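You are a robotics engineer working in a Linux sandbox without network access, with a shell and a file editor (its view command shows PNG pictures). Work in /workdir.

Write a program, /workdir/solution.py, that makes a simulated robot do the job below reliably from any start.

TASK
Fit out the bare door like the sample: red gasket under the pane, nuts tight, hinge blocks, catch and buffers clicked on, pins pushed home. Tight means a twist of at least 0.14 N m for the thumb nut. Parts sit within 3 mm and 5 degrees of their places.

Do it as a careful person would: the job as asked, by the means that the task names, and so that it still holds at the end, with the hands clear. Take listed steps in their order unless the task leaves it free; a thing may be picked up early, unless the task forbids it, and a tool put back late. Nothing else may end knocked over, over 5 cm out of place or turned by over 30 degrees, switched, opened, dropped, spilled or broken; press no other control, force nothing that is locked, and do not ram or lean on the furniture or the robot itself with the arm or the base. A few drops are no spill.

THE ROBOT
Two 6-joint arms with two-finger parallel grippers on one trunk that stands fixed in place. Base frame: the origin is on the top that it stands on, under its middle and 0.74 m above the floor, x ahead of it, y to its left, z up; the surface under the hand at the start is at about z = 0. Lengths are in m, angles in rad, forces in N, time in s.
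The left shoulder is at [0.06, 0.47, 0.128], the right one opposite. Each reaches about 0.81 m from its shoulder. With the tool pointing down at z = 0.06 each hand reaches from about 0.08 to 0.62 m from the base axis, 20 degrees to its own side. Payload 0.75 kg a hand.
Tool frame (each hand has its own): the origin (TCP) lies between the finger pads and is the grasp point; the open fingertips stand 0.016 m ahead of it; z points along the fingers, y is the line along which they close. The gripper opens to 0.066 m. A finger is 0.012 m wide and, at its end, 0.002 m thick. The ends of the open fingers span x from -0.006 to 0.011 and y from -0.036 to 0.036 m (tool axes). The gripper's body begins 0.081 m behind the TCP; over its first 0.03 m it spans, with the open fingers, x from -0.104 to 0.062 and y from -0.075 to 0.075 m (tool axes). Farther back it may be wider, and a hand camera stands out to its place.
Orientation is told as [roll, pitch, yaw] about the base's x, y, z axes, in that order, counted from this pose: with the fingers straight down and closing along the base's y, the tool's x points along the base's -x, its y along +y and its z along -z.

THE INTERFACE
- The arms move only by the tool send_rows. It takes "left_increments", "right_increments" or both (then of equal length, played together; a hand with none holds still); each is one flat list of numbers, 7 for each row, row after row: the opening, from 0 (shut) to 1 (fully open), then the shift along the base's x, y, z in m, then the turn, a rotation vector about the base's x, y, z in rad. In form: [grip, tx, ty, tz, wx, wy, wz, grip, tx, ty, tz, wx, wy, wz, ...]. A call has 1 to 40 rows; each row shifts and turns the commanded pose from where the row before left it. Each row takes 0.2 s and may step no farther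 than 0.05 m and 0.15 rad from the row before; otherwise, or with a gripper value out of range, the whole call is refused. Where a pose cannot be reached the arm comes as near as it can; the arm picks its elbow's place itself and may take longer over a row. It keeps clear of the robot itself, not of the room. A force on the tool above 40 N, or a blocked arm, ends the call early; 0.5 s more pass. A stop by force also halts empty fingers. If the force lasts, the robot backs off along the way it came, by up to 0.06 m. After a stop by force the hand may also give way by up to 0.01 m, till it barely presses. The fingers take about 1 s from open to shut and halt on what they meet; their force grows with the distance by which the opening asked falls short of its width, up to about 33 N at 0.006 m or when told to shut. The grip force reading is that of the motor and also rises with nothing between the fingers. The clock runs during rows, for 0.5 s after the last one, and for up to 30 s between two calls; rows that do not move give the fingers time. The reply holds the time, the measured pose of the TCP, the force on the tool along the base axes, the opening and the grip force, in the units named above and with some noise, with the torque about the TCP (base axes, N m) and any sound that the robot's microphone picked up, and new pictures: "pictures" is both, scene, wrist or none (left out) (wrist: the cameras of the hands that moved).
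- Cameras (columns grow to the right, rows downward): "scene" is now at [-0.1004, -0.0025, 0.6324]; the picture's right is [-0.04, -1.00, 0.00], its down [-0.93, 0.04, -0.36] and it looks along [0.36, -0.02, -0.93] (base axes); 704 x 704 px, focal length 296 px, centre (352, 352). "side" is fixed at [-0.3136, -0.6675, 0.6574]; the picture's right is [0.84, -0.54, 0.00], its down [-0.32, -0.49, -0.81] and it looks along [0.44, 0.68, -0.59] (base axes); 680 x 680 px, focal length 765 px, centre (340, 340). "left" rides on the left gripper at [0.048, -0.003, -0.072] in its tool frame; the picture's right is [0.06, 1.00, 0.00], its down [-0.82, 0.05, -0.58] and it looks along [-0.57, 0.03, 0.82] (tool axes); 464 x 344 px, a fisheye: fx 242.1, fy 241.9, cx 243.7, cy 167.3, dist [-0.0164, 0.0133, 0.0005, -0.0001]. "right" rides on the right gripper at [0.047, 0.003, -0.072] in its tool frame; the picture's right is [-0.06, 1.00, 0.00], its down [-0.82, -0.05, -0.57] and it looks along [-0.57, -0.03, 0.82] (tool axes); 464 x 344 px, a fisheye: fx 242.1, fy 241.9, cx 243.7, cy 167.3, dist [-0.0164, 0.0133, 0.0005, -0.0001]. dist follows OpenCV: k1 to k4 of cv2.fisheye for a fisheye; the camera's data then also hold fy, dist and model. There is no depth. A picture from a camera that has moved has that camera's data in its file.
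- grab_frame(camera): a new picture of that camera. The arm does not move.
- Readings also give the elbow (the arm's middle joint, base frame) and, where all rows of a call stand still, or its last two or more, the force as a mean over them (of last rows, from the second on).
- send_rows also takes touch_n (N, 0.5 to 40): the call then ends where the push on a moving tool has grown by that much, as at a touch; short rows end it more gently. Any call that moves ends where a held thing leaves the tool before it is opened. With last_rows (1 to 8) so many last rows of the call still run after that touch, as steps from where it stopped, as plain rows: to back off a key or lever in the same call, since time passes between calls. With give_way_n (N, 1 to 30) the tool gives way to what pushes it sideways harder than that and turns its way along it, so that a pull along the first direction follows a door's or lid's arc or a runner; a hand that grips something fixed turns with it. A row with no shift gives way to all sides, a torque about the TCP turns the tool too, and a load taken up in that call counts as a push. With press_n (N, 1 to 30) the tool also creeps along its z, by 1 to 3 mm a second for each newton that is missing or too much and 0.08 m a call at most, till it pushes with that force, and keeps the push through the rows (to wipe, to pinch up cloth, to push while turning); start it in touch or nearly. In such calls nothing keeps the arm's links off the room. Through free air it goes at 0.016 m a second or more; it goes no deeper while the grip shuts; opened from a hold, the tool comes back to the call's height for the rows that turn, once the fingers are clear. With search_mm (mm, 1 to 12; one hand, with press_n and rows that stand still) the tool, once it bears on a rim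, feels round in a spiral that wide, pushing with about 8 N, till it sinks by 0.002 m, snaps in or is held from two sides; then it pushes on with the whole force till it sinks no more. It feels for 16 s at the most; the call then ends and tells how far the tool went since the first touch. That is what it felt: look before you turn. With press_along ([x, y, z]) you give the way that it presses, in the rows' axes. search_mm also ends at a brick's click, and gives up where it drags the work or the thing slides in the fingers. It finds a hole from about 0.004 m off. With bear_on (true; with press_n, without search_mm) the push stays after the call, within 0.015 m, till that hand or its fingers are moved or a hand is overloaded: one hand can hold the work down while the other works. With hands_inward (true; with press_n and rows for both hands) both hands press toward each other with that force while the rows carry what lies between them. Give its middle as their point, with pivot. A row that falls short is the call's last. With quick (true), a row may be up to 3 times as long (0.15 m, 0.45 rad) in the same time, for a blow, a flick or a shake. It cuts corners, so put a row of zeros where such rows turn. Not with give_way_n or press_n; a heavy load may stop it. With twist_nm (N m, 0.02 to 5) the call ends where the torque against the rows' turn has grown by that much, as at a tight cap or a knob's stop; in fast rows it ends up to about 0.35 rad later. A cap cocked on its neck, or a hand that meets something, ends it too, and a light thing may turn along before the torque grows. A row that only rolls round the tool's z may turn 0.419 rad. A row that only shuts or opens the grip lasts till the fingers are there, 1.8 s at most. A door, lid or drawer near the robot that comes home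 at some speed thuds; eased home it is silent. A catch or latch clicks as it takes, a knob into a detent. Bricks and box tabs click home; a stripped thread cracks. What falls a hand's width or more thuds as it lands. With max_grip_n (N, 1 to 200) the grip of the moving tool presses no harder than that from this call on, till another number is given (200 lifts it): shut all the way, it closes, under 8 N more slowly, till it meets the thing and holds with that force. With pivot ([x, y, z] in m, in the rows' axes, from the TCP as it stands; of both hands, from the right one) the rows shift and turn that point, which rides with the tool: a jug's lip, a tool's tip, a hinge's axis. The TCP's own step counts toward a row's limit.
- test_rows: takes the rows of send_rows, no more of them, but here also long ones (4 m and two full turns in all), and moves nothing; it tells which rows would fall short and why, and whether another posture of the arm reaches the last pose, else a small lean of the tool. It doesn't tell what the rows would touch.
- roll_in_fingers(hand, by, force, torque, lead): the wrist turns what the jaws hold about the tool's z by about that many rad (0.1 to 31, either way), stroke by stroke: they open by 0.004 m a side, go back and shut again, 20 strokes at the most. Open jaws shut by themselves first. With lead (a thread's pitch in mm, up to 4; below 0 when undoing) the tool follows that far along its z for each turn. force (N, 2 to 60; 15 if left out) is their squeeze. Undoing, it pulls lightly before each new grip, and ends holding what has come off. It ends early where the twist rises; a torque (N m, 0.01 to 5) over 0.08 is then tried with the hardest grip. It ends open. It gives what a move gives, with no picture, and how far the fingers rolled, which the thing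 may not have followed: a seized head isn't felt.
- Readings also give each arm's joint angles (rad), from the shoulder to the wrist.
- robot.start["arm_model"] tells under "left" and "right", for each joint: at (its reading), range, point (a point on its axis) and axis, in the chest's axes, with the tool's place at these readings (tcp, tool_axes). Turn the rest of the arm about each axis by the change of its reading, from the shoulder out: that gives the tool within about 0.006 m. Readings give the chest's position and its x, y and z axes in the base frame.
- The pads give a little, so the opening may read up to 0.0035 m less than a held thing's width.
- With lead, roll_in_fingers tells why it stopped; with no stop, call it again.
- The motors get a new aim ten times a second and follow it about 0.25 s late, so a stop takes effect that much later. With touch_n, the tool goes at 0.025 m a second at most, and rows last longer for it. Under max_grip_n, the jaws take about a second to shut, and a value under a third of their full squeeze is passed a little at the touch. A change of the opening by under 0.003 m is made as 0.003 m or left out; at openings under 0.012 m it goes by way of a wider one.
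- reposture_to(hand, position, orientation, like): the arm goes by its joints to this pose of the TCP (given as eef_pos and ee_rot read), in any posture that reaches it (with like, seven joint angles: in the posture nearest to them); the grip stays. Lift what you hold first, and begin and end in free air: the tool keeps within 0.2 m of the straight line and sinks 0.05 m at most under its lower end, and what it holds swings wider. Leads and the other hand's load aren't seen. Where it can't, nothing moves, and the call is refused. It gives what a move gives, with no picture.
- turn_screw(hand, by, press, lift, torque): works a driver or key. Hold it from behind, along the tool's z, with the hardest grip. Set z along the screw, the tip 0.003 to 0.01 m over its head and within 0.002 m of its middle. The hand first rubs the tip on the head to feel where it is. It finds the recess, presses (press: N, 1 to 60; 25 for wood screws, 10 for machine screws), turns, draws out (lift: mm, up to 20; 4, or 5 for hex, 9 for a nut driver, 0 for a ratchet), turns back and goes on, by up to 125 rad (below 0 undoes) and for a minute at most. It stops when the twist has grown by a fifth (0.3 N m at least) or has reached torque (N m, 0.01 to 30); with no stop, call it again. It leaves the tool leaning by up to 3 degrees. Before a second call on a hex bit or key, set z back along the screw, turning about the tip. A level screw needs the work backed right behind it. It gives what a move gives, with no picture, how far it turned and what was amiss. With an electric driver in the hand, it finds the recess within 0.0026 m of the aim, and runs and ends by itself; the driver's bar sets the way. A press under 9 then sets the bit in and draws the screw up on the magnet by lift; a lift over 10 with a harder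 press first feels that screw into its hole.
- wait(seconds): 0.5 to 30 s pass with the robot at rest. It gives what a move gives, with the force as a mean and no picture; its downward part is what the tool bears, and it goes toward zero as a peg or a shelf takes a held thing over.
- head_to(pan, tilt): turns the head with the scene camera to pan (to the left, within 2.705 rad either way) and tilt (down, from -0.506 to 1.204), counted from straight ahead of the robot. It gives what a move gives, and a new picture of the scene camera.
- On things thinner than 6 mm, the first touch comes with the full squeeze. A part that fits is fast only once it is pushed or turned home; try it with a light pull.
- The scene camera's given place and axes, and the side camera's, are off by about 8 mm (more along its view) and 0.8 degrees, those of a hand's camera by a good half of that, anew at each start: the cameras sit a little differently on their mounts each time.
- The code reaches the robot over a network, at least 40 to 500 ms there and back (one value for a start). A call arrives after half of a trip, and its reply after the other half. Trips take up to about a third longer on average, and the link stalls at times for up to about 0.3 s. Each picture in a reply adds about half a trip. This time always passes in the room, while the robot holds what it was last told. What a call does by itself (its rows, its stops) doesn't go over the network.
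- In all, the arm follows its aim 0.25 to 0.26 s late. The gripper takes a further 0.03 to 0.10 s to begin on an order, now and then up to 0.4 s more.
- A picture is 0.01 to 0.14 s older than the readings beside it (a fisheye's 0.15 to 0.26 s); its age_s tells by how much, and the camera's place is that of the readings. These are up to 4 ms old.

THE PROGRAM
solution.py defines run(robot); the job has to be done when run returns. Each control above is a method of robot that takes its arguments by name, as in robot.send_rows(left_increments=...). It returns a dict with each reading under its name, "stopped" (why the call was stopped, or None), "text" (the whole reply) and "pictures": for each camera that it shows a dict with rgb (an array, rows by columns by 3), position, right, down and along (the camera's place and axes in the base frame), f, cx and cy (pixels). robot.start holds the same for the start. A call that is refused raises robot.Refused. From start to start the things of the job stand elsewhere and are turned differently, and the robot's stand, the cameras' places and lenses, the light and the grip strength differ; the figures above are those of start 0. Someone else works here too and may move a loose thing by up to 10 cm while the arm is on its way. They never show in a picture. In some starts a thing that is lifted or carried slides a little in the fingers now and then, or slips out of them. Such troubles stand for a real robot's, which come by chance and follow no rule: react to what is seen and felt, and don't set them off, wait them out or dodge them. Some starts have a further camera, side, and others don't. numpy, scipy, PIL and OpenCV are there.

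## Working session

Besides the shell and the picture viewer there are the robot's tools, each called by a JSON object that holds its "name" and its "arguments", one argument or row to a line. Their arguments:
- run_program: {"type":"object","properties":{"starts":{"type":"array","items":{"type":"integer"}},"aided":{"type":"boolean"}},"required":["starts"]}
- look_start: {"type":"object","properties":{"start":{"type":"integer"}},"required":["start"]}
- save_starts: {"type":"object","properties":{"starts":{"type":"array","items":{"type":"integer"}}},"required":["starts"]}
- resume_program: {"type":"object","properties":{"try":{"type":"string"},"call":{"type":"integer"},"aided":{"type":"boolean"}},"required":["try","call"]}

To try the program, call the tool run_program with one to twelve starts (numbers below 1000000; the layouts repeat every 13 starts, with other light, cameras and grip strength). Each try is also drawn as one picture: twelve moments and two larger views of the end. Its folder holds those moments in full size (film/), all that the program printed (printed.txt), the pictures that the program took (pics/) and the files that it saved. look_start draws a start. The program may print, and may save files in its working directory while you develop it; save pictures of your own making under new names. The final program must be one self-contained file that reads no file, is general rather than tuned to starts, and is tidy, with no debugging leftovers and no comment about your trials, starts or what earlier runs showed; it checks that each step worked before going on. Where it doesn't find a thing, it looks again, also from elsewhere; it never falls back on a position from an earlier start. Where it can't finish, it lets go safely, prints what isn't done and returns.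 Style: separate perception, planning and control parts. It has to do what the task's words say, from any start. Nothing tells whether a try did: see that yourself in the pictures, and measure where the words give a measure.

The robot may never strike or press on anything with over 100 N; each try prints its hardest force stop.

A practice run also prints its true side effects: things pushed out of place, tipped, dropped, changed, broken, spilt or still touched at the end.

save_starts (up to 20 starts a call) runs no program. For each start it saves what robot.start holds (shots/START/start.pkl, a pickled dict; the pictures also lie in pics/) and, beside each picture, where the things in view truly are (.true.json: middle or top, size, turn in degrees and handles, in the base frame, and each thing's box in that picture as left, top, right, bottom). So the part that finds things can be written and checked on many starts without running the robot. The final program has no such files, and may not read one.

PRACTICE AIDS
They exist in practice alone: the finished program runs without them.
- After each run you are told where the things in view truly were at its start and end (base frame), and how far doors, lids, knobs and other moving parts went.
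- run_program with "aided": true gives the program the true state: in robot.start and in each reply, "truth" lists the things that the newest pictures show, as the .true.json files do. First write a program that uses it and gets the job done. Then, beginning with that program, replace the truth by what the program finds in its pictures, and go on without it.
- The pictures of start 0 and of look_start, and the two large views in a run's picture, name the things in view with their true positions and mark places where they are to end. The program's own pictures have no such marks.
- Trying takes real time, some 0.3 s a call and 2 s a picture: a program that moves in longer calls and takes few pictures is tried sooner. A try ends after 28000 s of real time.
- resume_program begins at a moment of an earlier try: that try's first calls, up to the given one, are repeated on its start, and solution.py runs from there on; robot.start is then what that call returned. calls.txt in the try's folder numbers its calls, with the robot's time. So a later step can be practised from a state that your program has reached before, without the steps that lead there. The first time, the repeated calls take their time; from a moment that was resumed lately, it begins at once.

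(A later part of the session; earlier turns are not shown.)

```bash
cd /workdir; cat src/20_view.py
```

```text
# ======================================================================================================
# Perception: pictures
# ======================================================================================================

class View:
    """A picture with its lens, the pose it was taken from, and its colours sorted by paint."""

    def __init__(self, picture):
        self.rgb = picture["rgb"].astype(np.float32)
        self.focal = np.array([picture["f"], picture.get("fy", picture["f"])])
        self.centre = np.array([picture["cx"], picture["cy"]])
        self.fisheye = np.array(picture["dist"]) if picture.get("model") == "fisheye" else None
        axes = np.array([picture["right"], picture["down"], picture["along"]]).T
        self.pose = frame(picture["position"], Rotation.from_matrix(axes).as_matrix())
        self.clear = np.ones(self.rgb.shape[:2], np.float32)    # 0 where the robot's own fingers are
        self.paints = {}

    def project(self, points, pose=None):
        pose = self.pose if pose is None else pose
        local = (np.asarray(points) - pose[:3, 3]) @ pose[:3, :3]
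        if self.fisheye is None:
            return local[..., :2] / np.maximum(local[..., 2:], 1e-3) * self.focal + self.centre
        radius = length(local[..., :2]) + 1e-12
        angle = np.arctan2(radius, local[..., 2])
        bent = angle * np.polyval(np.r_[self.fisheye[::-1], 1], np.minimum(angle, 1.5) ** 2)
        return local[..., :2] * (bent / radius)[..., None] * self.focal + self.centre

    def shows(self, pixels, margin=3):
        size = np.array(self.rgb.shape[1::-1])
        return np.all((pixels > margin) & (pixels < size - 1 - margin), axis=-1)

    @staticmethod
    def sample(image, pixels):
        grid = np.clip(pixels, -9, 9999).reshape(len(pixels), -1, 2).astype(np.float32)
        values = cv2.remap(image, grid[..., 0], grid[..., 1], cv2.INTER_LINEAR)
        return values.reshape(pixels.shape[:-1] + image.shape[2:])

    def paint(self, name):
        """Where the picture shows this paint, from 0 to 1."""
        if not self.paints:
            self.paints = sort_paints(self.rgb)
        return self.paints[name]

    def level(self, name):
        """An image that falls where one steps off a thing of this paint."""
        red, green, blue = np.moveaxis(self.rgb, -1, 0)
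        if name == "chrome":
            return self.rgb.min(-1) - self.rgb.max(-1)
        return {"steel": red, "white": red, "black": -green, "brass": red - blue, "blue": blue - green,
                "red": red - green, "green": green - np.maximum(red, blue)}[name]

    def trace(self, pixels, normals, reach, paint, beyond=None):
        """Follow each outward normal to where the paint ends. Gives these pixels and which were found."""
        steps = np.arange(-reach - 5, reach + 5.01, 0.5)
        across = normals[:, ::-1] * [1, -1]
        line = pixels[:, None] + steps[None, :, None] * normals[:, None]

        def profile(image):
            return sum(self.sample(image, line + k * across[:, None]) for k in (-1, 0, 1)) / 3

        def window(values, first, last):
            return np.mean([values[:, spots + k] for k in range(first, last + 1)], 0)

        spots = np.arange(10, len(steps) - 10)
        inner = profile(self.paint(paint))
        outer = profile(self.paint(beyond)) if beyond else 1 - inner
        level = profile(np.ascontiguousarray(self.level(paint)))
        fall = window(level, -2, -1) - window(level, 1, 2)
        fitting = np.minimum(1, 2.5 * window(inner, -6, -1)) * window(outer, 4, 8)
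        merit = np.where(fitting > 0.7, np.clip(fall, 0, None) ** 0.5, 0) / (1 + (steps[spots] / reach) ** 2)
        rows, best = np.arange(len(pixels)), merit.argmax(1)
        near = spots[best][:, None] + np.arange(-5, 5)
        drop = np.maximum(level[rows[:, None], near] - level[rows[:, None], near + 1], 0)
        drop = np.maximum(drop - 0.4 * drop.max(1, keepdims=True), 0) + 1e-9
        found = pixels + ((drop * (steps[near] + 0.25)).sum(1) / drop.sum(1))[:, None] * normals
        clear = np.minimum(self.sample(self.clear, found), self.sample(self.clear, found + 2 * normals)) > 0.99
        return found, (merit.max(1) > 0) & (fall[rows, best] > 8) & self.shows(found) & clear

    def outline(self, kind, pose):
        """The convex outline, in pixels, of a part at this pose."""
        return cv2.convexHull(self.project(apply(pose, np.vstack(kind.bodies))).astype(np.float32))[:, 0]

    def without(self, kind, pose):
        """This view with a part blanked out."""
        view = copy(self)
        cover = cv2.fillConvexPoly(np.zeros_like(self.clear), np.round(self.outline(kind, pose)).astype(np.int32), 1)
        view.clear = self.clear * (1 - cv2.dilate(cover, np.ones((7, 7), np.uint8)))
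        return view

    def normals(self, points, along, outward, pose=None):
        """Pixels of points on edges, and the edges' outward normals in the picture."""
        pixels = self.project(points, pose)
        normals = unit((self.project(points + 1e-4 * along, pose) - pixels)[:, ::-1] * [1, -1])
        side = np.sum(normals * (self.project(points + 1e-4 * outward, pose) - pixels), 1)
        return pixels, normals * np.where(side < 0, -1, 1)[:, None]


def sort_paints(rgb):
    """Masks of the paints on the bench, judged against the green of its mat."""
    red, green, blue = np.moveaxis(cv2.GaussianBlur(rgb, (0, 0), 0.7), -1, 0)
    greenness = (green - red) / (green + red + 8)
    blueness = (blue - green) / (blue + green + 8)
    matlike = (greenness > 0.1) & (greenness < 0.42) & (blueness > -0.22) & (blueness < -0.02) & (green > 55)
    enough = matlike.sum() > 300
    mat_green = np.median(green[matlike]) if enough else 125.0
    mat_greenness = np.median(greenness[matlike]) if enough else 0.25
    mat_blueness = np.median(blueness[matlike]) if enough else -0.12
    greenish = greenness > 0.55 * mat_greenness
    blue_paint = (blueness > 0.1) & (greenness > 0.1) & (blue > 0.45 * mat_green)
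    green_paint = greenish & (blueness < mat_blueness - 0.11) & (green > 0.4 * mat_green)
    black = (green < 0.42 * mat_green) | (~greenish & (green < 0.9 * mat_green))
    warm = (greenness < 0.08) & (red - blue > 0.16 * red + 8)
    red_paint = (greenness < -0.16) & (red - green > 1.2 * (green - blue) + 8)
    grey = ~greenish & ~warm & ~blue_paint
    masks = {"mat": greenish & ~blue_paint & ~green_paint & (green > 0.36 * mat_green),
             "steel": grey & (green > 0.55 * mat_green),
             "white": ~greenish & ~blue_paint & (green > 0.6 * mat_green) & (red - blue < 0.25 * red + 8),
             "black": black & ~warm & ~blue_paint & ~green_paint,
             "chrome": grey,
             "wood": warm & ~red_paint,
             "brass": (warm & ~red_paint) | (grey & (green > 1.15 * mat_green)),
             "red": red_paint,
             "blue": blue_paint,
             "green": green_paint}
    return {name: mask.astype(np.float32) for name, mask in masks.items()}


def bench_grid(centre, half, cell):
    """Points of a level grid: rows run along x, columns along y."""
    x, y = (c + np.arange(-round(h / cell), round(h / cell) + 1) * cell for c, h in zip(centre, half))
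    return np.stack(np.meshgrid(x, y, [0.0], indexing="ij"), -1)[:, :, 0]


def door_edges(window):
    """Points on the door's rim, and on its window: places, directions, outward normals, side numbers."""
    rows = []
    outlines = [(DOOR_HALF, RIM_Z, 1, 0.002)] + [(WINDOW_HALF, FLOOR_Z, -1, 0.005)] * window
    for half, height, facing, corner in outlines:
        for axis in (0, 1):
            for sign in (1, -1):
                along, outward = np.eye(3)[1 - axis], np.eye(3)[axis] * sign
                number = rows[-1][-1] + 1 if rows else 0
                for s in np.arange(corner - half[1 - axis], half[1 - axis] - corner + 1e-9, 0.002):
                    place = outward * half[axis] + along * s + UP * height
                    rows.append(np.r_[place, along, outward * facing, number])
    rows = np.array(rows)
    return rows[:, :3], rows[:, 3:6], rows[:, 6:9], rows[:, 9].astype(int)


def search_door(view, centre, reach, yaws):
    """The door's likeliest pose within reach of centre, and how much of its rim was seen (0 to 1)."""
    cell = 0.002
    grid = bench_grid(centre, np.array(reach) + 0.16, cell)
    pixels = view.project(grid + UP * RIM_Z)
    steel, mat = (view.sample(view.paint(name), pixels) for name in ("steel", "mat"))
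    points, _, outward, _ = door_edges(window=False)
    best = (-1.0, None)
    for yaw in yaws:
        score = -0.5
        for image, offset in ((steel - mat, -0.005), (mat - steel, 0.005)):
            template = np.zeros((161, 161), np.float32)
            cells = np.round(apply(flat(0, 0, 0, yaw), points + offset * outward) / cell).astype(int) + 80
            np.add.at(template, (cells[:, 0], cells[:, 1]), 0.5 / len(points))
            score = score + 0.25 + cv2.matchTemplate(image, template, cv2.TM_CCORR)
        row, column = np.unravel_index(score.argmax(), score.shape)
        if score.max() > best[0]:
            best = (score.max(), flat(*grid[row + 80, column + 80, :2], 0, yaw))
    return best[1], best[0]


def finger_edges(width):
    """Points on the outline of both fingers in the tool frame, as door_edges gives them."""
    rows = []
    for sign in (-1, 1):
        for (a, b), count, outward in zip(FINGER_EDGES, (6, 24, 20), ((0, -1, 0), (0, -1, 0), (1, 0, 0))):
            mirror, number = np.array([1, sign, 1]), rows[-1][-1] + 1 if rows else 0
            for s in np.linspace(0, 1, count):
                place = (a + s * (b - a) + [0, width / 2, 0]) * mirror
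                rows.append(np.r_[place, unit(b - a) * mirror, outward * mirror, number])
    rows = np.array(rows)
    return rows[:, :3], rows[:, 3:6], rows[:, 6:9], rows[:, 9].astype(int)


def finger_cover(view, mount, width):
    """1 where a hand's camera sees past the fingers, 0 on them and on the hand behind them."""
    clear = cv2.circle(np.zeros(view.rgb.shape[:2], np.uint8), view.centre.astype(int).tolist(), 245, 1, -1)
    _, back, ridge = FINGER_EDGES
    knuckle = 1e-3 * np.array([[18, 25, -31], [23, 28, -37], [23, 200, -38], [-20, 200, -80]])
    corners = np.vstack([back[::-1], [[-0.0013, 0, TIP], [0.0082, 0, TIP]], ridge, knuckle,
                         [[-0.04, 0, -0.08], [-0.04, -width / 2, -0.062], [-0.025, 0.006, -0.048]]])
    outline = np.vstack([np.linspace(a, b, 8) for a, b in zip(corners, np.roll(corners, -1, 0))])
    for sign in (-1, 1):
        pixels = view.project((outline + [0, width / 2, 0]) * [1, sign, 1], mount)
        cv2.fillPoly(clear, [np.round(pixels).astype(np.int32)], 0)
    return cv2.erode(clear, np.ones((3, 3), np.uint8)).astype(np.float32)


def robust_fit(misfit, groups, mean, covariance, start, blur):
    """Most likely values for edge misfits (pixels) and a Gaussian prior; also their covariance.

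    All points share an unknown bias, and each group another one; points far off count for little."""
    count, biases = len(mean), groups.max() + 2
    member = np.c_[np.eye(biases - 1)[groups], np.ones(len(groups))]
    prior = np.diag(np.r_[np.zeros(count), np.full(biases - 1, 0.3 ** -2), 0.6 ** -2])
    prior[:count, :count] = np.linalg.inv(covariance)
    values, centre = np.r_[start, np.zeros(biases)], np.r_[mean, np.zeros(biases)]
    for scale in (2 * blur, blur, blur):
        errors, jacobian = misfit(values[:count])
        errors, jacobian = errors + member @ values[count:], np.hstack([jacobian, member])
        weights = 1 / (scale ** 2 + errors ** 2)
        information = jacobian.T @ (jacobian * weights[:, None]) + prior
        values = values - np.linalg.solve(information, jacobian.T @ (weights * errors) + prior @ (values - centre))
    return values[:count], np.linalg.inv(information)[:count, :count], misfit(values[:count])[0] + values[-1]


def part_edges(kind, eye):
    """Points on a part's outline as seen from a place in its own frame, as door_edges gives them."""
    bodies = kind.bodies
    ahead = unit(np.vstack(bodies).mean(0) - eye)
    across = np.linalg.svd(ahead[None])[2][1:]

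    def flatten(points):
        return (1e3 * ((points - eye) @ across.T) / ((points - eye) @ ahead)[..., None]).astype(np.float32)

    hulls = [body[cv2.convexHull(flatten(body), returnPoints=False)[:, 0]] for body in bodies]
    rows, spacing = [], max(0.0007, kind.size[1] / 30)
    for number, hull in enumerate(hulls):
        others = [flatten(other) for other in hulls if other is not hull]
        for a, b in zip(hull, np.roll(hull, -1, 0)):
            count = max(1, int(length(b - a) / spacing))
            shares = (np.arange(count) + 0.5) / count
            direction = flatten(b) - flatten(a)
            group = 8 * number + int(np.round(np.arctan2(*direction) / (np.pi / 4))) % 8
            for point in a + shares[:, None] * (b - a):
                if all(cv2.pointPolygonTest(other, flatten(point).tolist(), True) < -8 for other in others):
                    rows.append(np.r_[point, unit(b - a), point - bodies[number].mean(0), group])
    rows = np.array(rows)
    return rows[:, :3], rows[:, 3:6], rows[:, 6:9], rows[:, 9].astype(int)


@dataclass
class Fit:
    """Values at which a model's edges fall where a picture shows them."""
    values: np.ndarray
    covariance: np.ndarray
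    surprise: float         # their squared distance from the prior, in its own spreads
    shown: np.ndarray       # how many points of each side are in clear view
    support: np.ndarray     # how many of them agree

    @property
    def share(self):
        return self.support.sum() / max(self.shown.sum(), 1)


def fit_edges(view, edges, camera_of, mean, covariance, paint, beyond, reaches, least):
    """Fit values, for which camera_of gives the camera's pose in the model's frame. None if it is not seen."""
    points, along, outward, groups = edges
    values = mean
    for reach in reaches:
        pixels, normals = view.normals(points, along, outward, camera_of(values))
        found, seen = view.trace(pixels, normals, reach, paint, beyond)
        if seen.sum() < least:
            return None

        def misfit(at):
            camera = camera_of(at)
            errors, by_twist = slopes(lambda twist: np.sum(
                (view.project(points[seen], nudged(camera, twist)) - found[seen]) * normals[seen], 1), np.zeros(6))
            return errors, by_twist @ slopes(lambda x: gap(camera, camera_of(x)), at)[1]

        values, narrowed, errors = robust_fit(misfit, groups[seen], mean, covariance, values, max(0.5, reach / 6))
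    close = np.abs(errors) < 1.4
    if close.sum() < max(least, 0.6 * len(close)):
        return None
    in_view = view.shows(pixels) & (view.sample(view.clear, pixels + 2 * normals) > 0.99)
    return Fit(values, narrowed, (values - mean) @ np.linalg.solve(covariance, values - mean),
               *(np.bincount(some, minlength=groups.max() + 1) for some in (groups[in_view], groups[seen][close])))
```

```bash
cd /workdir; cat src/30_calib.py src/35_parts.py
```

```text
# ======================================================================================================
# Perception: where the hands, their cameras and the door truly are
# ======================================================================================================

class Calibration:
    """A Kalman filter over each arm's joint errors, its camera's mount, the door's pose and that of a part."""

    OFFSETS, SAG, MOUNT, DRIFT = slice(0, 6), 6, slice(7, 13), slice(13, 19)
    ARM_SPREAD = np.r_[0.02, 0.015, 0.015, 0.04, 0.04, 0.04, 0.01, [0.005] * 3, [0.007] * 3,
                       [0.0006] * 3, [0.003] * 3]
    DOOR, PART = np.arange(38, 41), np.arange(41, 44)

    def __init__(self, start):
        self.chains = {side: Chain(start, side) for side in SIDES}
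        self.slots = {side: np.arange(19) + 19 * i for i, side in enumerate(SIDES)}
        self.mounts = {side: inverse(read_pose(start, side)) @ View(start["pictures"][side]).pose for side in SIDES}
        self.state = np.zeros(44)
        self.covariance = np.diag(np.r_[self.ARM_SPREAD, self.ARM_SPREAD, np.ones(6)] ** 2)
        self.window_open = True

    @property
    def door(self):
        return self.place(self.DOOR)

    def place(self, thing):
        x, y, yaw = self.state[thing]
        return flat(x, y, 0, yaw)

    def assume(self, thing, pose, spread, turn):
        """Begin anew with the door or a part at about this pose."""
        self.state[thing] = pose[0, 3], pose[1, 3], yaw_of(pose)
        self.covariance[thing] = self.covariance[:, thing] = 0
        self.doubt(thing, spread, turn)

    def doubt(self, thing, spread, turn):
        self.covariance[thing, thing] += np.array([spread, spread, turn]) ** 2

    def travelled(self, side, joint_change):
        """The small posture-bound part of the error is forgotten as the arm moves on."""
        keep = np.exp(-length(joint_change * [1, 1, 1, 1, 1, 0.3]) / 0.6 - 0.01)
        drift = self.slots[side][self.DRIFT]
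        self.state[drift] *= keep
        self.covariance[drift] *= keep
        self.covariance[:, drift] *= keep
        self.covariance[drift, drift] += (1 - keep ** 2) * self.ARM_SPREAD[self.DRIFT] ** 2

    def joint_errors(self, own, joints):
        stretch = np.sin(joints[1] + 0.2) + np.sin(joints[1] + joints[2]) - 1.5
        return own[self.OFFSETS] + own[self.SAG] * stretch * np.eye(6)[1]

    def tool(self, side, joints, own=None):
        own = self.state[self.slots[side]] if own is None else own
        return nudged(self.chains[side].pose(joints + self.joint_errors(own, joints)), own[self.DRIFT])

    def mount(self, side, own=None):
        own = self.state[self.slots[side]] if own is None else own
        return nudged(self.mounts[side], own[self.MOUNT])

    def camera(self, side, joints):
        return self.tool(side, joints) @ self.mount(side)

    def joints_for(self, side, goal, near):
        """The joint readings at which the tool truly stands at the goal."""
        own = self.state[self.slots[side]]
        true = self.chains[side].solve(nudged(goal, -own[self.DRIFT]), near + self.joint_errors(own, near))
        return true - self.joint_errors(own, true - self.joint_errors(own, near))

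    def adopt(self, slots, values, covariance):
        """Take over sharper values for some slots of the state, and let the rest follow."""
        spread = self.covariance[np.ix_(slots, slots)]
        gain = self.covariance[:, slots] @ np.linalg.inv(spread)
        self.state = self.state + gain @ (values - self.state[slots])
        self.covariance = self.covariance - gain @ (spread - covariance) @ gain.T
        self.covariance = (self.covariance + self.covariance.T) / 2

    def learn(self, view, slots, edges, camera_of, *looks, plausible=lambda fit: True):
        """Fit some slots of the state to a picture. None if it does not show what is expected."""
        fit = fit_edges(view, edges, camera_of, self.state[slots], self.covariance[np.ix_(slots, slots)], *looks)
        self.last = fit  #DEV
        if fit is None or fit.surprise > 50 or not plausible(fit):
            return None
        self.adopt(slots, fit.values, fit.covariance)
        return fit

    def learn_fingers(self, view, side, width):
        return self.learn(view, self.slots[side][self.MOUNT], finger_edges(width),
                          lambda twist: nudged(self.mounts[side], twist), "black", None, (30, 20, 10, 5, 3), 60)

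    def seen_from(self, side, joints, thing, lie=np.eye(4)):
        """The slots on which the camera's pose in a thing's frame depends, and that pose as their function."""
        def camera_of(values):
            camera = self.tool(side, joints, values[:19]) @ self.mount(side, values[:19])
            return inverse(flat(*values[19:21], 0, values[21]) @ lie) @ camera

        return np.r_[self.slots[side], thing], camera_of

    def learn_roughly(self, side, joints, seen):
        """Take in that the door seems to stand at about this pose to a hand's camera."""
        slots, camera_of = self.seen_from(side, joints, self.DOOR)
        camera, spread = self.camera(side, joints), self.covariance[np.ix_(slots, slots)]
        error, rates = slopes(lambda values: gap(seen, camera @ inverse(camera_of(values)))[[0, 1, 5]], self.state[slots])
        gain = spread @ rates.T @ np.linalg.inv(rates @ spread @ rates.T + np.diag([0.004, 0.004, 0.03]) ** 2)
        self.adopt(slots, self.state[slots] - gain @ error, spread - gain @ rates @ spread)

    def learn_door(self, view, side, joints, reaches=(8, 4, 3)):
        def whole(fit):
            shown, support = (counts[:4].reshape(2, 2).sum(1) for counts in (fit.shown, fit.support))
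            return not np.any((shown >= 25) & (support < 0.15 * shown))

        slots, camera_of = self.seen_from(side, joints, self.DOOR)
        return self.learn(view, slots, door_edges(self.window_open), camera_of, "steel", "mat", reaches, 30,
                          plausible=whole)

    def learn_part(self, view, side, joints, kind, lie):
        slots, camera_of = self.seen_from(side, joints, self.PART, lie)
        edges = part_edges(kind, camera_of(self.state[slots])[:3, 3])
        return self.learn(view, slots, edges, camera_of, kind.paint, None, (6, 3, 2), 0.25 * len(edges[0]))


def read_pose(reply, side):
    turn = Rotation.from_euler("xyz", reply[side + "_ee_rot"]).as_matrix()
    return frame(reply[side + "_eef_pos"], turn) @ FINGERS_DOWN


# ======================================================================================================
# Perception: the loose parts and the bench
# ======================================================================================================

def footprints(view, kind, centre, half, cell, height):
    """Outlines on the bench, in m, of the spots above which a thing of this paint and height may stand."""
    grid = bench_grid(centre, half, cell)
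    image = view.paint(kind.paint) * view.clear
    levels = {PIN: (0.5,), NUT: (0.9,)}.get(kind, (0.1, 0.5, 0.9))
    cover = 1.0
    for level in levels:
        pixels = view.project(grid + UP * (height + level * kind.size[2]))
        cover = np.minimum(cover, view.sample(image, pixels) * view.shows(pixels, 0))
    mask = (cover > 0.4).astype(np.uint8)
    bridge = max(1, int((0.006 if kind in (GASKET, PANE) else 0.002) / cell / 2)) * 2 + 1
    mask = cv2.morphologyEx(mask, cv2.MORPH_CLOSE, np.ones((bridge, bridge), np.uint8))
    contours, _ = cv2.findContours(mask, cv2.RETR_EXTERNAL, cv2.CHAIN_APPROX_NONE)
    return [grid[contour[:, 0, 1], contour[:, 0, 0], :2] for contour in contours if len(contour) > 8]


def head_first(middle, outline):
    """The frame of a pin, from the pose of its middle and its outline."""
    local = apply(inverse(middle), np.c_[outline, np.zeros(len(outline))])
    ends = [np.ptp(local[sign * local[:, 0] > 0.008, 1]) for sign in (-1, 1)]
    return middle @ flat(0, 0, 0, 0 if ends[0] > ends[1] else np.pi) @ flat((PIN_HEAD - PIN.size[0]) / 2, 0)


def ground_round(view, kind, pose, grounds):
    """The paint that surrounds a part in the picture, or None if it is none of the grounds."""
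    hull = view.outline(kind, pose)
    ring = np.vstack([np.linspace(a, b, 2 + int(length(b - a)))[1:] for a, b in zip(hull, np.roll(hull, -1, 0))])
    ring = ring + 5 * unit(ring - hull.mean(0))
    clear = view.sample(view.clear, ring) * view.shows(ring, 0)
    shares = [np.sum(view.sample(view.paint(ground), ring) * clear) / (clear.sum() + 1) for ground in grounds]
    return grounds[np.argmax(shares)] if max(shares) > 0.35 and sum(shares) > 0.55 else None


def spot_parts(view, kind, centre, half, grounds=("mat",)):
    """The parts of a kind that a picture shows within a rectangle, roughly placed, the best match first."""
    grounds = [ground for ground in grounds + ("wood",) * bool(kind.rest) if ground != kind.paint]
    blur = length(view.pose[:3, 3] - np.r_[centre, 0]) / view.focal[0]
    cell, found = float(np.clip(blur / 2, 0.0005, 0.001)), []
    glare = 1.6 * blur * (kind.paint in ("white", "chrome"))
    for ground in grounds:
        lie = kind.lying_on(ground)
        for outline in footprints(view, kind, centre, np.array(half) + kind.size[0] / 2, cell, lie[2, 3]):
            middle, sides, angle = cv2.minAreaRect((1e3 * outline).astype(np.float32))
            size = np.array(kind.size[:2])
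            misfit = length((np.sort(sides)[::-1] / 1e3 + cell - glare - size) / (0.0012 + blur + 0.04 * size))
            if misfit < 2.2:
                pose = flat(*np.array(middle) / 1e3, 0, np.radians(angle) + np.pi / 2 * (sides[1] > sides[0]))
                pose = (head_first(pose, outline) if kind is PIN else pose) @ lie
                if ground_round(view, kind, pose, grounds) == ground:
                    found.append((misfit, Part(kind, pose, ground)))
    return [part for _, part in sorted(found, key=lambda entry: entry[0])]


def fit_pose(view, kind, pose, spread, reaches=(5, 3, 2)):
    """How a part truly lies, as a twist along its own axes from the pose where it is thought to be."""
    def camera_of(twist):
        return inverse(pose @ nudged(np.eye(4), twist)) @ view.pose

    edges = part_edges(kind, camera_of(np.zeros(6))[:3, 3])
    spread = np.r_[spread[:5], 1e-4 if kind.round else spread[5]]
    return fit_edges(view, edges, camera_of, np.zeros(6), np.diag(spread ** 2), kind.paint, None, reaches,
                     0.12 * len(edges[0]))


def on_door(door, points, margin=0.0):
    return np.all(np.abs(apply(inverse(door), points)[..., :2]) < DOOR_HALF + margin, axis=-1)


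class Bench:
    """What the head's camera shows: the loose parts and the stand of the sample."""

    CENTRE, HALF = (0.19, 0.0), (0.29, 0.48)

    def __init__(self, picture, door):
        view = View(picture)
        self.camera = self.true_camera(view, door)
        self.parts = []
        self.update(picture, door)
        view.pose = self.camera
        self.stand = self.find_stand(view, door)

    @staticmethod
    def true_camera(view, door):
        """The camera's pose, corrected by the door's rim."""
        seen = search_door(view, door[:2, 3], (0.04, 0.04), yaw_of(door) + np.radians(np.arange(-4, 5)))[0]
        rough = frame((door - seen)[:3, 3]) @ view.pose
        fit = fit_edges(view, door_edges(window=False), lambda twist: inverse(door) @ nudged(rough, twist), np.zeros(6),
                        np.diag([0.008, 0.008, 0.02, 0.015, 0.015, 0.03]) ** 2, "steel", "mat", (5, 3, 2), 100)
        return nudged(rough, fit.values) if fit else rough

    def patches(self, view, paint, height):
        """The points on the bench, patch by patch, above which a paint shows at some height."""
        grid = bench_grid(self.CENTRE, self.HALF, 0.002)
        mask = (view.sample(view.paint(paint), view.project(grid + UP * height)) > 0.5).astype(np.uint8)
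        count, labels = cv2.connectedComponents(cv2.morphologyEx(mask, cv2.MORPH_OPEN, np.ones((3, 3), np.uint8)))
        return [grid[labels == label] for label in range(1, count)]

    def find_stand(self, view, door):
        """The front edge (x) and the two sides (y) of the white stand behind the door."""
        points = np.vstack([patch for patch in self.patches(view, "white", RIM_Z) if len(patch) > 1500])
        behind = (points[:, 0] > door[0, 3] + 0.05) & (np.abs(points[:, 1] - door[1, 3]) < 0.3)
        points = points[behind & ~on_door(door, points, 0.008)]
        if len(points) < 500:
            return door[0, 3] + 0.13, door[1, 3] - 0.2, door[1, 3] + 0.2
        front = np.percentile(points[:, 0], 1)
        return front, *np.percentile(points[points[:, 0] < front + 0.04, 1], (1, 99))

    def update(self, picture, door):
        """List the parts beside the door. Pins are too thin to be made out from here, but their cradle is not."""
        view = View(picture)
        view.pose = self.camera
        parts = [part for kind in KINDS if kind is not PIN for part in spot_parts(view, kind, self.CENTRE, self.HALF)]
        for patch in self.patches(view, "wood", 0.004):
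            if all(65 < side < 125 for side in cv2.minAreaRect((1e3 * patch[:, :2]).astype(np.float32))[1]):
                parts += [Part(PIN, frame(patch.mean(0)) @ PIN.lying_on("wood"), "wood") for _ in range(2)]
        self.parts = [part for part in parts if not on_door(door, part.pose[:3, 3])]

    def forget(self, part):
        """Strike the listed part that is likeliest to be this one."""
        near = [other for other in self.parts
                if other.kind is part.kind and length((other.pose - part.pose)[:2, 3]) < 0.12]
        if near and part.ground in ("mat", "wood"):
            self.parts.remove(min(near, key=lambda other: length((other.pose - part.pose)[:2, 3])))
```

```bash
cd /workdir; cat src/40_plan.py
```

```text
# ======================================================================================================
# Planning
# ======================================================================================================

@dataclass(frozen=True, eq=False)
class Seat:
    """Where a part belongs, in the door's frame."""
    kind: Kind
    place: tuple
    entry: float = 0.0          # how far short of its place the part first meets its guides
    yaws: tuple = (0, np.pi)    # the turns at which it may be brought in, the better ones first

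    def pose(self, yaw=None):
        return flat(*self.place, self.yaws[0] if yaw is None else yaw)

    def __str__(self):
        return f"{self.kind.name} at ({1e3 * self.place[0]:.0f}, {1e3 * self.place[1]:.0f}) mm on the door"


ACROSS = (np.pi / 2, -np.pi / 2)
SLANTED = (np.pi / 4, -np.pi / 4, 3 * np.pi / 4, -3 * np.pi / 4)
ANY = tuple(np.radians(np.arange(0, 360, 30)))

SEATS = (Seat(GASKET, (0, 0, 0.002), 0.008), Seat(PANE, (0, 0, 0.006), 0.005),
         *(Seat(BAR, (0, v, 0.012), 0.020) for v in (0.031, -0.031)),
         *(Seat(NUT, (u, v, 0.020), 0.012, ANY) for u in (0.036, -0.036) for v in (0.031, -0.031)),
         *(Seat(BLOCK, (u, 0.052, 0.002), 0.007) for u in (-0.098, 0.098)),
         Seat(CATCH, (0, -0.057, 0.002), 0.007),
         *(Seat(BUFFER, (u, v, 0.002), 0.009, yaws + SLANTED)
           for u in (0.104, -0.104) for v, yaws in ((0, (0, np.pi)), (-0.052, ACROSS))),
         *(Seat(PIN, (u, 0.052, 0.020), PIN_TIP - PIN_HEAD / 2, (yaw,)) for u, yaw in ((-0.08, np.pi), (0.08, 0))))

REACH = 0.565               # from the shoulder to the wrist, seen from above
WRIST = 0.2                 # from the wrist to the TCP
CARRY_Z = 0.085             # the TCP's height on its way
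FINGERTIPS = np.array([0.003, 0, TIP])

# Points on the widest parts of the hand, in the tool frame: its rail, its bracket and its camera.
HULL = 1e-3 * np.array([[x, y, -81] for x in (-30, 16, 62) for y in (-75, -38, 0, 38, 75)]
                       + [[x, y, z] for x, z in ((-104, -81), (-67, -81), (75, -60)) for y in (-20, 20)])


@dataclass(frozen=True)
class Grasp:
    """A way to hold a part: turned about the upright, and leaning about the line along which the fingers close."""
    kind: Kind
    turn: float = 0.0
    lean: float = 0.0

    @property
    def crosswise(self):
        """Whether the fingers hold other sides than those that stay free on the door."""
        return not self.kind.round and abs(np.sin(self.turn)) > 0.5

    @property
    def width(self):
        if self.kind is PIN:
            return 0.006
        return self.kind.size[0 if (self.kind is CATCH) != self.crosswise else 1]

    @property
    def opening(self):
        return min(self.width + 0.014, FULL_OPENING)

    @property
    def final(self):
        """Whether the part can go to its seat in this grasp."""
        return not self.crosswise and (not self.lean or self.kind in (GASKET, PANE, BAR))

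    @property
    def tool(self):
        """The tool's pose in the part's frame. A pin is held by its shaft, its tip under the camera."""
        along, yaw = {PIN: (0.015, np.pi), CATCH: (0, np.pi / 2)}.get(self.kind, (0, 0))
        pads = flat(along, 0, self.kind.tips + 0.005 * abs(self.lean), yaw + self.turn) @ frame(turn=(0, self.lean, 0))
        return pads @ FINGERS_DOWN @ frame(-FINGERTIPS * [self.kind is not NUT, 1, 1])


def grasps_of(kind):
    turns = ANY if kind.round else (0, np.pi) + ACROSS if kind in (BLOCK, CATCH) else (0,) if kind is PIN else (0, np.pi)
    return [Grasp(kind, turn, lean) for turn in turns for lean in (0, 0.3, -0.3, 0.55, -0.55)]


def hover(pose, height=CARRY_Z):
    return raised(pose, height - pose[2, 3])


def reaches(arm, pose):
    """Whether the pose lies within the arm's length and the turn of its wrist."""
    return (length(apply(pose, (0, 0, -WRIST))[:2] - arm.chain.shoulder[:2]) < REACH
            and abs(arm.joints_for(pose)[5]) < 2.85)


def stand_clearance(stand, pose):
    """How far the hand keeps from the sloping stand and the sample on it."""
    front, right, left = stand
    x, y, z = apply(pose, HULL).T
    return np.max([(z - 0.075 - 1.19 * (x - front)) / 1.55, right - y, y - left], axis=0).min()


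def awkwardness(arm, stand, pose):
    """The cost of a pose: near the stand, the mast or the arm's own foot, or with far to turn. Infinite if barred."""
    room = stand_clearance(stand, pose)
    if room < 0.004 or not reaches(arm, pose):
        return np.inf
    hull = apply(pose, HULL)[:, :2]
    rooms = np.array([room, length(hull).min() - 0.02, length(hull - arm.chain.shoulder[:2]).min() - 0.06])
    return 60 * np.maximum(0.025 - rooms, 0).sum() + 0.15 * abs(arm.joints_for(pose)[5] - arm.joints[5])


def crowding(view, part, grasp):
    """The share of the ground under the open fingers that other things take up in a picture."""
    steps = np.linspace(0, 0.02, 9)
    spots = np.array([(x, sign * (grasp.opening / 2 - 0.003 + step), TIP)
                      for step in steps for x in (-0.007, -0.002, 0.003, 0.008, 0.013) for sign in (-1, 1)])
    spots = apply(part.pose @ grasp.tool, spots) * [1, 1, 0] + UP * (part.pose[2, 3] + 0.003)
    pixels = view.project(spots)
    free = np.maximum(view.sample(view.paint(part.ground), pixels), view.sample(view.paint("mat"), pixels))
    known = view.sample(view.without(part.kind, part.pose).clear, pixels) * view.shows(pixels)
    return np.average((1 - free) * known, weights=np.repeat(np.linspace(3, 0.5, len(steps)), 10))


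def plan_route(arm, stand, goal, opening, height=CARRY_Z):
    """Poses that lead over the things on the bench to above the goal; None if the arm cannot get down to it."""
    here = arm.pose
    lift = [hover(here, height)] if here[2, 3] < height - 0.01 else []
    open_spot = np.array([0.2, np.sign(arm.chain.shoulder[1]) * 0.22, 0.14])
    detour = [hover(here, max(here[2, 3], 0.12)), arm.swung(here, open_spot), arm.swung(goal, open_spot),
              hover(goal, 0.12)]
    margin = [goal] + [frame((x, y, -0.01)) @ goal for x, y in 0.004 * np.array([(1, 1), (-1, 1), (-1, -1), (1, -1)])]
    if length((goal - here)[:2, 3]) < 0.01 and length(gap(here, goal)[3:]) < 0.1:
        lift = []
    for route in (lift + [hover(goal, height)], detour + [hover(goal, height)]):
        path = arm.path(route, 0.04, 0.3)
        if (min(stand_clearance(stand, arm.chain.pose(joints)) for joints in path[len(path) // 4:]) > 0
                and arm.can_follow(route + margin, opening)):
            return route
    return None


def best_of(arm, stand, options, opening, height=CARRY_Z):
    """The cheapest of (choice, tool pose, extra cost) that the arm gets to, and the route; None if there is none."""
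    costs = [awkwardness(arm, stand, pose) + extra for _, pose, extra in options]
    for index in np.argsort(costs)[:16]:
        choice, pose, _ = options[index]
        route = np.isfinite(costs[index]) and plan_route(arm, stand, pose, opening(choice), height)
        if route:
            return choice, route
    return None


def plan_grasp(arm, stand, part, view=None, height=CARRY_Z):
    options = [(grasp, part.pose @ grasp.tool,
                3 * (not grasp.final) + 4 * abs(grasp.lean) + (15 * crowding(view, part, grasp) if view else 0))
               for grasp in grasps_of(part.kind)]
    return best_of(arm, stand, options, lambda grasp: grasp.opening, height)


def plan_seating(arm, stand, door, seat, held):
    """The turn at which a part that lies so in the hand is brought to its seat, and the route there."""
    options = [(yaw, door @ seat.pose(yaw) @ inverse(held), 1.5 * (seat.kind is BUFFER and yaw in SLANTED))
               for yaw in seat.yaws]
    if seat.kind is PIN:    # the hand goes as far as the block
        options = [(yaw, door @ seat.pose(yaw) @ flat(-0.014, 0) @ inverse(held), 0) for yaw in seat.yaws]
    return best_of(arm, stand, options, lambda _: Grasp(seat.kind).opening)


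def plan_stroke(arm, stand):
    """The least and the greatest roll of the wrist at which the hand, where it is, keeps clear of things."""
    def free(roll):
        poses = [arm.pose @ flat(0, 0, 0, angle) for angle in np.linspace(0, roll - arm.roll, 12)]
        return min(stand_clearance(stand, pose) for pose in poses) > 0.004 and arm.can_roll(roll - arm.roll)

    return [next((roll for roll in np.linspace(end, arm.roll, 5)[:-1] if free(roll)), arm.roll) for end in (-2.85, 2.85)]


def passing_seat(kind, door, arms):
    """A spot between the glazing bars where one hand can lay a part for another."""
    def stretch(u):
        return max(length(apply(door, (u, 0, 0))[:2] - arm.chain.shoulder[:2]) for arm in arms)

    middle = min(np.linspace(-1, 1, 9) * (0.014 if kind in (PIN, BLOCK) else 0.03), key=stretch)
    return Seat(kind, (middle, 0, GROUNDS["green"]), 0, (0, np.pi) if kind in (PIN, CATCH) else ACROSS)


def plan_hold(arm, stand, spot, other):
    """A pose, leaning away from the other hand's pose, at which the shut fingers press on a spot; and the route."""
    away = unit((spot - other[:3, 3]) * [1, 1, 0])
    options = []
    for lean in (0.5, 0.65):
        for yaw in ANY:
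            pose = frame(spot, lean * np.cross(UP, away)) @ hand_pose(0, 0, 0, yaw) @ frame(-FINGERTIPS)
            hull = apply(pose, HULL)
            apart = length(hull[:, None] - apply(other, HULL)).min()
            options.append((pose, pose, 100 * max(0.06 - apart, 0) + 200 * max(0.05 - hull[:, 2].min(), 0) + lean))
    return best_of(arm, stand, options, lambda _: 0, 0.11)
```

```bash
cd /workdir; cat src/50_control.py
```

```text
# ======================================================================================================
# Control: the arms
# ======================================================================================================

class Arm:
    """Brings one hand to true poses: it takes up the joints' play and corrects by the readings."""

    PLAY = 1e-3 * np.array([4.2, 11.7, 7.5, 1.5, 1.5, 5.4])
    SAG = 1e-3 * np.array([0, -14, -12, 0, 0, 0])
    FINE = [1, 3, 4, 5]     # the joints that make small moves well; the others move in jerks
    STILL = np.zeros(6)

    def __init__(self, rig, side):
        self.rig, self.side, self.calibration = rig, side, rig.calibration
        self.chain = rig.calibration.chains[side]
        self.joints, self.slack, self.lag, self.opening = None, np.zeros(6), np.zeros(6), FULL_OPENING
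        self.grasp = self.held = None   # how it holds a part, and that part's pose in the tool frame
        self.overhang = 0.0             # how much farther the fingertips reach than they seem to
        self.axis = -UP                 # the tool's z as commanded; only turns about it leave the other joints still
        self.mirror = np.sign(self.chain.axes[5] @ self.chain.tool[:3, 2])
        self.read(rig.robot.start)

    def read(self, reply):
        near = np.array(reply[self.side + "_joint angles"])[Chain.MOVING]
        joints = self.chain.solve(read_pose(reply, self.side), near)
        if self.joints is not None and np.abs(joints - self.joints).max() > 0.002:
            self.calibration.travelled(self.side, joints - self.joints)
        self.joints, self.width = joints, reply[self.side + "_grip_width"]
        self.force = np.array(reply[self.side + "_contact_force"])
        self.torque = np.array(reply[self.side + "_ft_torque"])

    @property
    def pose(self):
        return self.calibration.tool(self.side, self.joints)

    @property
    def roll(self):
        """The last joint's angle, counted the way in which a nut is tightened."""
        return self.mirror * self.joints[5]

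    def heading(self, place):
        offset = place - self.chain.shoulder
        return np.arctan2(offset[1], offset[0])

    def swung(self, pose, place):
        """The pose taken to another place without a roll of the wrist."""
        return frame(place, turn_matrix(UP * wrap(self.heading(place) - self.heading(pose[:3, 3]))) @ pose[:3, :3])

    def joints_for(self, goal):
        heading = self.heading(goal[:3, 3])
        near = [self.mirror * heading, 0.2, 1.5, 0, 1.4, self.mirror * wrap(heading - yaw_of(goal @ FINGERS_DOWN))]
        return self.calibration.joints_for(self.side, goal, np.array(near))

    def between(self, first, last, step, turn_step=0.12):
        """Joint readings along a level arc about the shoulder, without the first."""
        poses = [self.chain.pose(joints) for joints in (first, last)]
        x, y, z = np.transpose([pose[:3, 3] - self.chain.shoulder for pose in poses])
        polar = np.array([np.hypot(x, y), np.arctan2(y, x), z]).T
        change = last - first
        turn = abs(change[0] - change[5]) + abs(change[3]) + abs(change[1] + change[2] + change[4])
        count = int(np.ceil(max(length(gap(*poses)[:3]) / step, turn / min(turn_step, 8 * step), 1)))
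        path = []
        for share in np.arange(1, count) / count:
            radius, heading, height = polar[0] + share * (polar[1] - polar[0])
            place = self.chain.shoulder + [radius * np.cos(heading), radius * np.sin(heading), height]
            joints = first + share * change
            path.append(self.chain.solve(frame(place, self.chain.pose(joints)[:3, :3]), joints))
        return path + [last]

    def path(self, goals, step, turn_step=0.12):
        path = [self.joints]
        for goal in goals:
            path += self.between(path[-1], self.joints_for(goal), step, turn_step)
        return path[1:]

    def rows_along(self, path):
        """The rows that lead the joints along the path, and the slack that each leaves in them."""
        joints, slack = self.joints, self.slack
        pose, rows, slacks = self.chain.pose(joints + slack + self.SAG), [], []
        for target in path:
            slack = np.clip(slack + self.PLAY * (target - joints) / 4e-4, -self.PLAY, self.PLAY)
            joints, command = target, self.chain.pose(target + slack + self.SAG)
            twist = gap(pose, command)
            pieces = int(max(length(twist[:3]) / 0.049, length(twist[3:]) / 0.148)) + 1
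            rows += [twist / pieces] * pieces
            slacks += [slack] * pieces
            pose = command
        return rows, slacks

    def increments(self, rows, opening):
        share = np.clip(opening / FULL_OPENING, 0, 1)
        return {self.side + "_increments": [float(value) for row in rows for value in (share, *row)]}

    def can_play(self, rows, opening):
        """Whether the arm gets through these rows without meeting its limits or the robot."""
        try:
            return "fall short" not in self.rig.robot.test_rows(**self.increments(rows, opening))["text"]
        except self.rig.robot.Refused:
            return False

    def can_follow(self, goals, opening):
        poses = [self.chain.pose(joints) for joints in [self.joints] + self.path(goals, 0.09, 0.6)]
        return self.can_play([gap(a, b) for a, b in zip(poses, poses[1:])], opening)

    def can_roll(self, angle):
        return self.can_play(self.roll_rows(angle, 0.4), self.opening)

    def send(self, rows, **options):
        reply = self.rig.call("send_rows", **self.increments(rows, self.opening), **options)
        if not reply["stopped"]:
            for row in rows:
                self.axis = turn_matrix(row[3:]) @ self.axis
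        elif "twist_nm" not in options:
            self.axis = self.chain.pose(self.joints + self.SAG)[:3, 2]
        return reply

    def follow(self, path, still=0, pictures=None):
        rows, slacks = self.rows_along(path)
        rows = rows + [self.STILL] * still
        for first in range(0, len(rows), 40):
            last = first + 40 >= len(rows)
            reply = self.send(rows[first:first + 40], **({"pictures": pictures} if pictures and last else {}))
            self.slack = slacks[:first + 40][-1]
            if reply["stopped"]:
                raise Trouble(f"the {self.side} hand was stopped: {reply['stopped']}")
        self.lag = path[-1] - self.joints
        return reply

    def move(self, *goals, step=0.035, **options):
        return self.follow(self.path(goals, step), **options)

    def miss(self, goal, point=(0, 0, TIP)):
        """How far a point of the tool is from where the goal has it, and the turn that is missing."""
        return np.r_[apply(goal, point) - apply(self.pose, point), gap(self.pose, goal)[3:]]

    def fine_turns(self, shift, yaw, point):
        """The turns of the fine joints that shift a point of the tool and turn it about the upright; the lean caused."""
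        pose, jacobian = self.chain.walk(self.joints)
        rates = np.vstack([jacobian[:3] + np.cross(jacobian[3:].T, pose[:3, :3] @ point).T, jacobian[5]])
        change = np.zeros(6)
        change[self.FINE] = np.linalg.solve(rates[:, self.FINE], np.r_[shift, yaw])
        return change, jacobian[3:5] @ change

    def aim(self, goal, point, back):
        """Stand off the goal by a small shift, so that the fine joints alone can bring the point there."""
        for _ in range(3):
            off = self.joints_for(goal) + self.fine_turns(back, 0, point)[0]
            self.follow(self.between(self.joints, off, 0.01), still=1)
            miss = self.miss(goal, point)
            lean = miss[3:5] - self.fine_turns(miss[:3], miss[5], point)[1]
            if length(lean) < 0.012 and length(miss[:3] + back) < 0.6 * length(back):
                return

    def steer(self, point, *goals):
        """Bring a point of the tool through nearby goals with the fine joints alone."""
        path = [self.joints]
        for goal in goals:
            miss = self.miss(goal, point)
            joints = self.joints + self.fine_turns(miss[:3], miss[5], point)[0]
            count = int(np.abs(joints - path[-1])[[1, 4]].max() / 0.009) + 1
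            path += list(np.linspace(path[-1], joints, count + 1)[1:])
        return self.follow(path[1:], still=1)

    def sink(self, point, goal):
        """Lower a point of the tool in gentle dips till it is below the goal. False if it is held up on the way."""
        radius = length(self.pose[:2, 3] - self.chain.shoulder[:2])
        dip = np.clip(0.0035 * (radius / 0.35) ** 2, 0.003, 0.007)
        heights, excess = [-self.miss(goal, point)[2]], 0.0
        while heights[-1] > 0:
            self.steer(point, raised(goal, heights[-1] - dip))
            heights.append(-self.miss(goal, point)[2])
            share = (heights[-2] - heights[-1]) / dip
            excess = excess + self.lag * np.eye(6)[1] if share < 0.7 else 0.0
            note('    dip %.1f: %.2f' % (dip * 1e3, share), self.miss(goal, point)[:3] * -1e3, 'F', self.force)  #DEV
            if share < 0.35 and len(heights) > 2:
                break
        self.slack = self.slack + excess
        return heights[-1] <= 0

    def touch(self, goal):
        """Set the shut fingers down on what lies at the goal."""
        self.aim(goal, FINGERTIPS, 0.005 * UP)
        return not self.sink(FINGERTIPS, raised(goal, -0.005))

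    def roll_rows(self, angle, step):
        count = int(abs(angle) / step) + 1
        return [np.r_[0, 0, 0, self.axis * angle / count]] * count

    def roll_to(self, roll, step=0.41, still=0, **options):
        """Turn the last joint alone."""
        angle = roll - self.roll
        self.slack = np.r_[self.slack[:5], self.mirror * np.sign(angle) * self.PLAY[5]]
        return self.send(self.roll_rows(angle, step) + [self.STILL] * still, **options)

    def find_axis(self, roll):
        """Roll by about half a turn in free air, and learn the commanded axis from how the wrist sways."""
        joints, angle = self.joints, roll - self.roll
        self.roll_to(roll, still=1)
        across = np.linalg.svd(self.axis[None])[2][1:].T
        rates = np.linalg.inv(self.chain.walk(joints)[1])[3:5, 3:]
        sway = rates @ np.cross(self.axis, ((turn_matrix(self.axis * angle) - np.eye(3)) @ across).T).T
        error = across @ np.linalg.solve(sway, (self.joints - joints)[3:5])
        note('  axis error', error * 1e3, 'sway', (self.joints - joints) * 1e3)  #DEV
        self.axis = unit(self.axis + turn_matrix(self.axis * angle) @ error)

    def press(self, force, along=-UP, rows=8, **options):
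        """Creep along a direction until the hand pushes with this force."""
        return self.send([self.STILL] * rows, press_n=force, press_along=[float(x) for x in along], **options)

    def grip(self, opening):
        self.opening = opening
        return self.send([self.STILL])

    def view(self, reply=None):
        """What the hand's camera shows, in a reply or now."""
        reply = reply or self.rig.robot.grab_frame(camera=self.side)
        view = View(reply["pictures"][self.side])
        view.pose = self.calibration.camera(self.side, self.joints)
        view.clear = finger_cover(view, self.calibration.mount(self.side), self.width)
        return view

    def look(self, *goals, **options):
        return self.view(self.move(*goals, still=2, pictures="wrist", **options))

    @property
    def parking(self):
        side = np.sign(self.chain.shoulder[1])
        return hand_pose(0.30, 0.62 * side, 0.2, 0.5 * side)

    def park(self):
        """Lift the hand and take it out of the way of the other hand and of the head's camera."""
        here, side = self.pose, np.sign(self.chain.shoulder[1])
        if length(gap(here, self.parking)[:3]) > 0.05:
            beside = [self.swung(here, np.array([0.2, 0.24 * side, 0.18]))] if here[1, 3] * side < 0.2 else []
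            self.move(hover(here, max(here[2, 3], 0.11)), *beside, self.parking, step=0.045)


class Rig:
    """The robot, with all that is known of where its hands and the door are."""

    def __init__(self, robot):
        self.robot = robot
        self.calibration = Calibration(robot.start)
        self.arms = [Arm(self, side) for side in ("right", "left")]
        self.sounds, self.done = [], []

    def other(self, arm):
        return self.arms[1 - self.arms.index(arm)]

    def call(self, control, **arguments):
        try:
            reply = getattr(self.robot, control)(**arguments)
        except self.robot.Refused as refusal:
            raise Trouble(f"a move was refused: {refusal}") from refusal
        for arm in self.arms:
            arm.read(reply)
        if reply.get("heard"):
            self.sounds.append(reply["heard"])
        return reply
```

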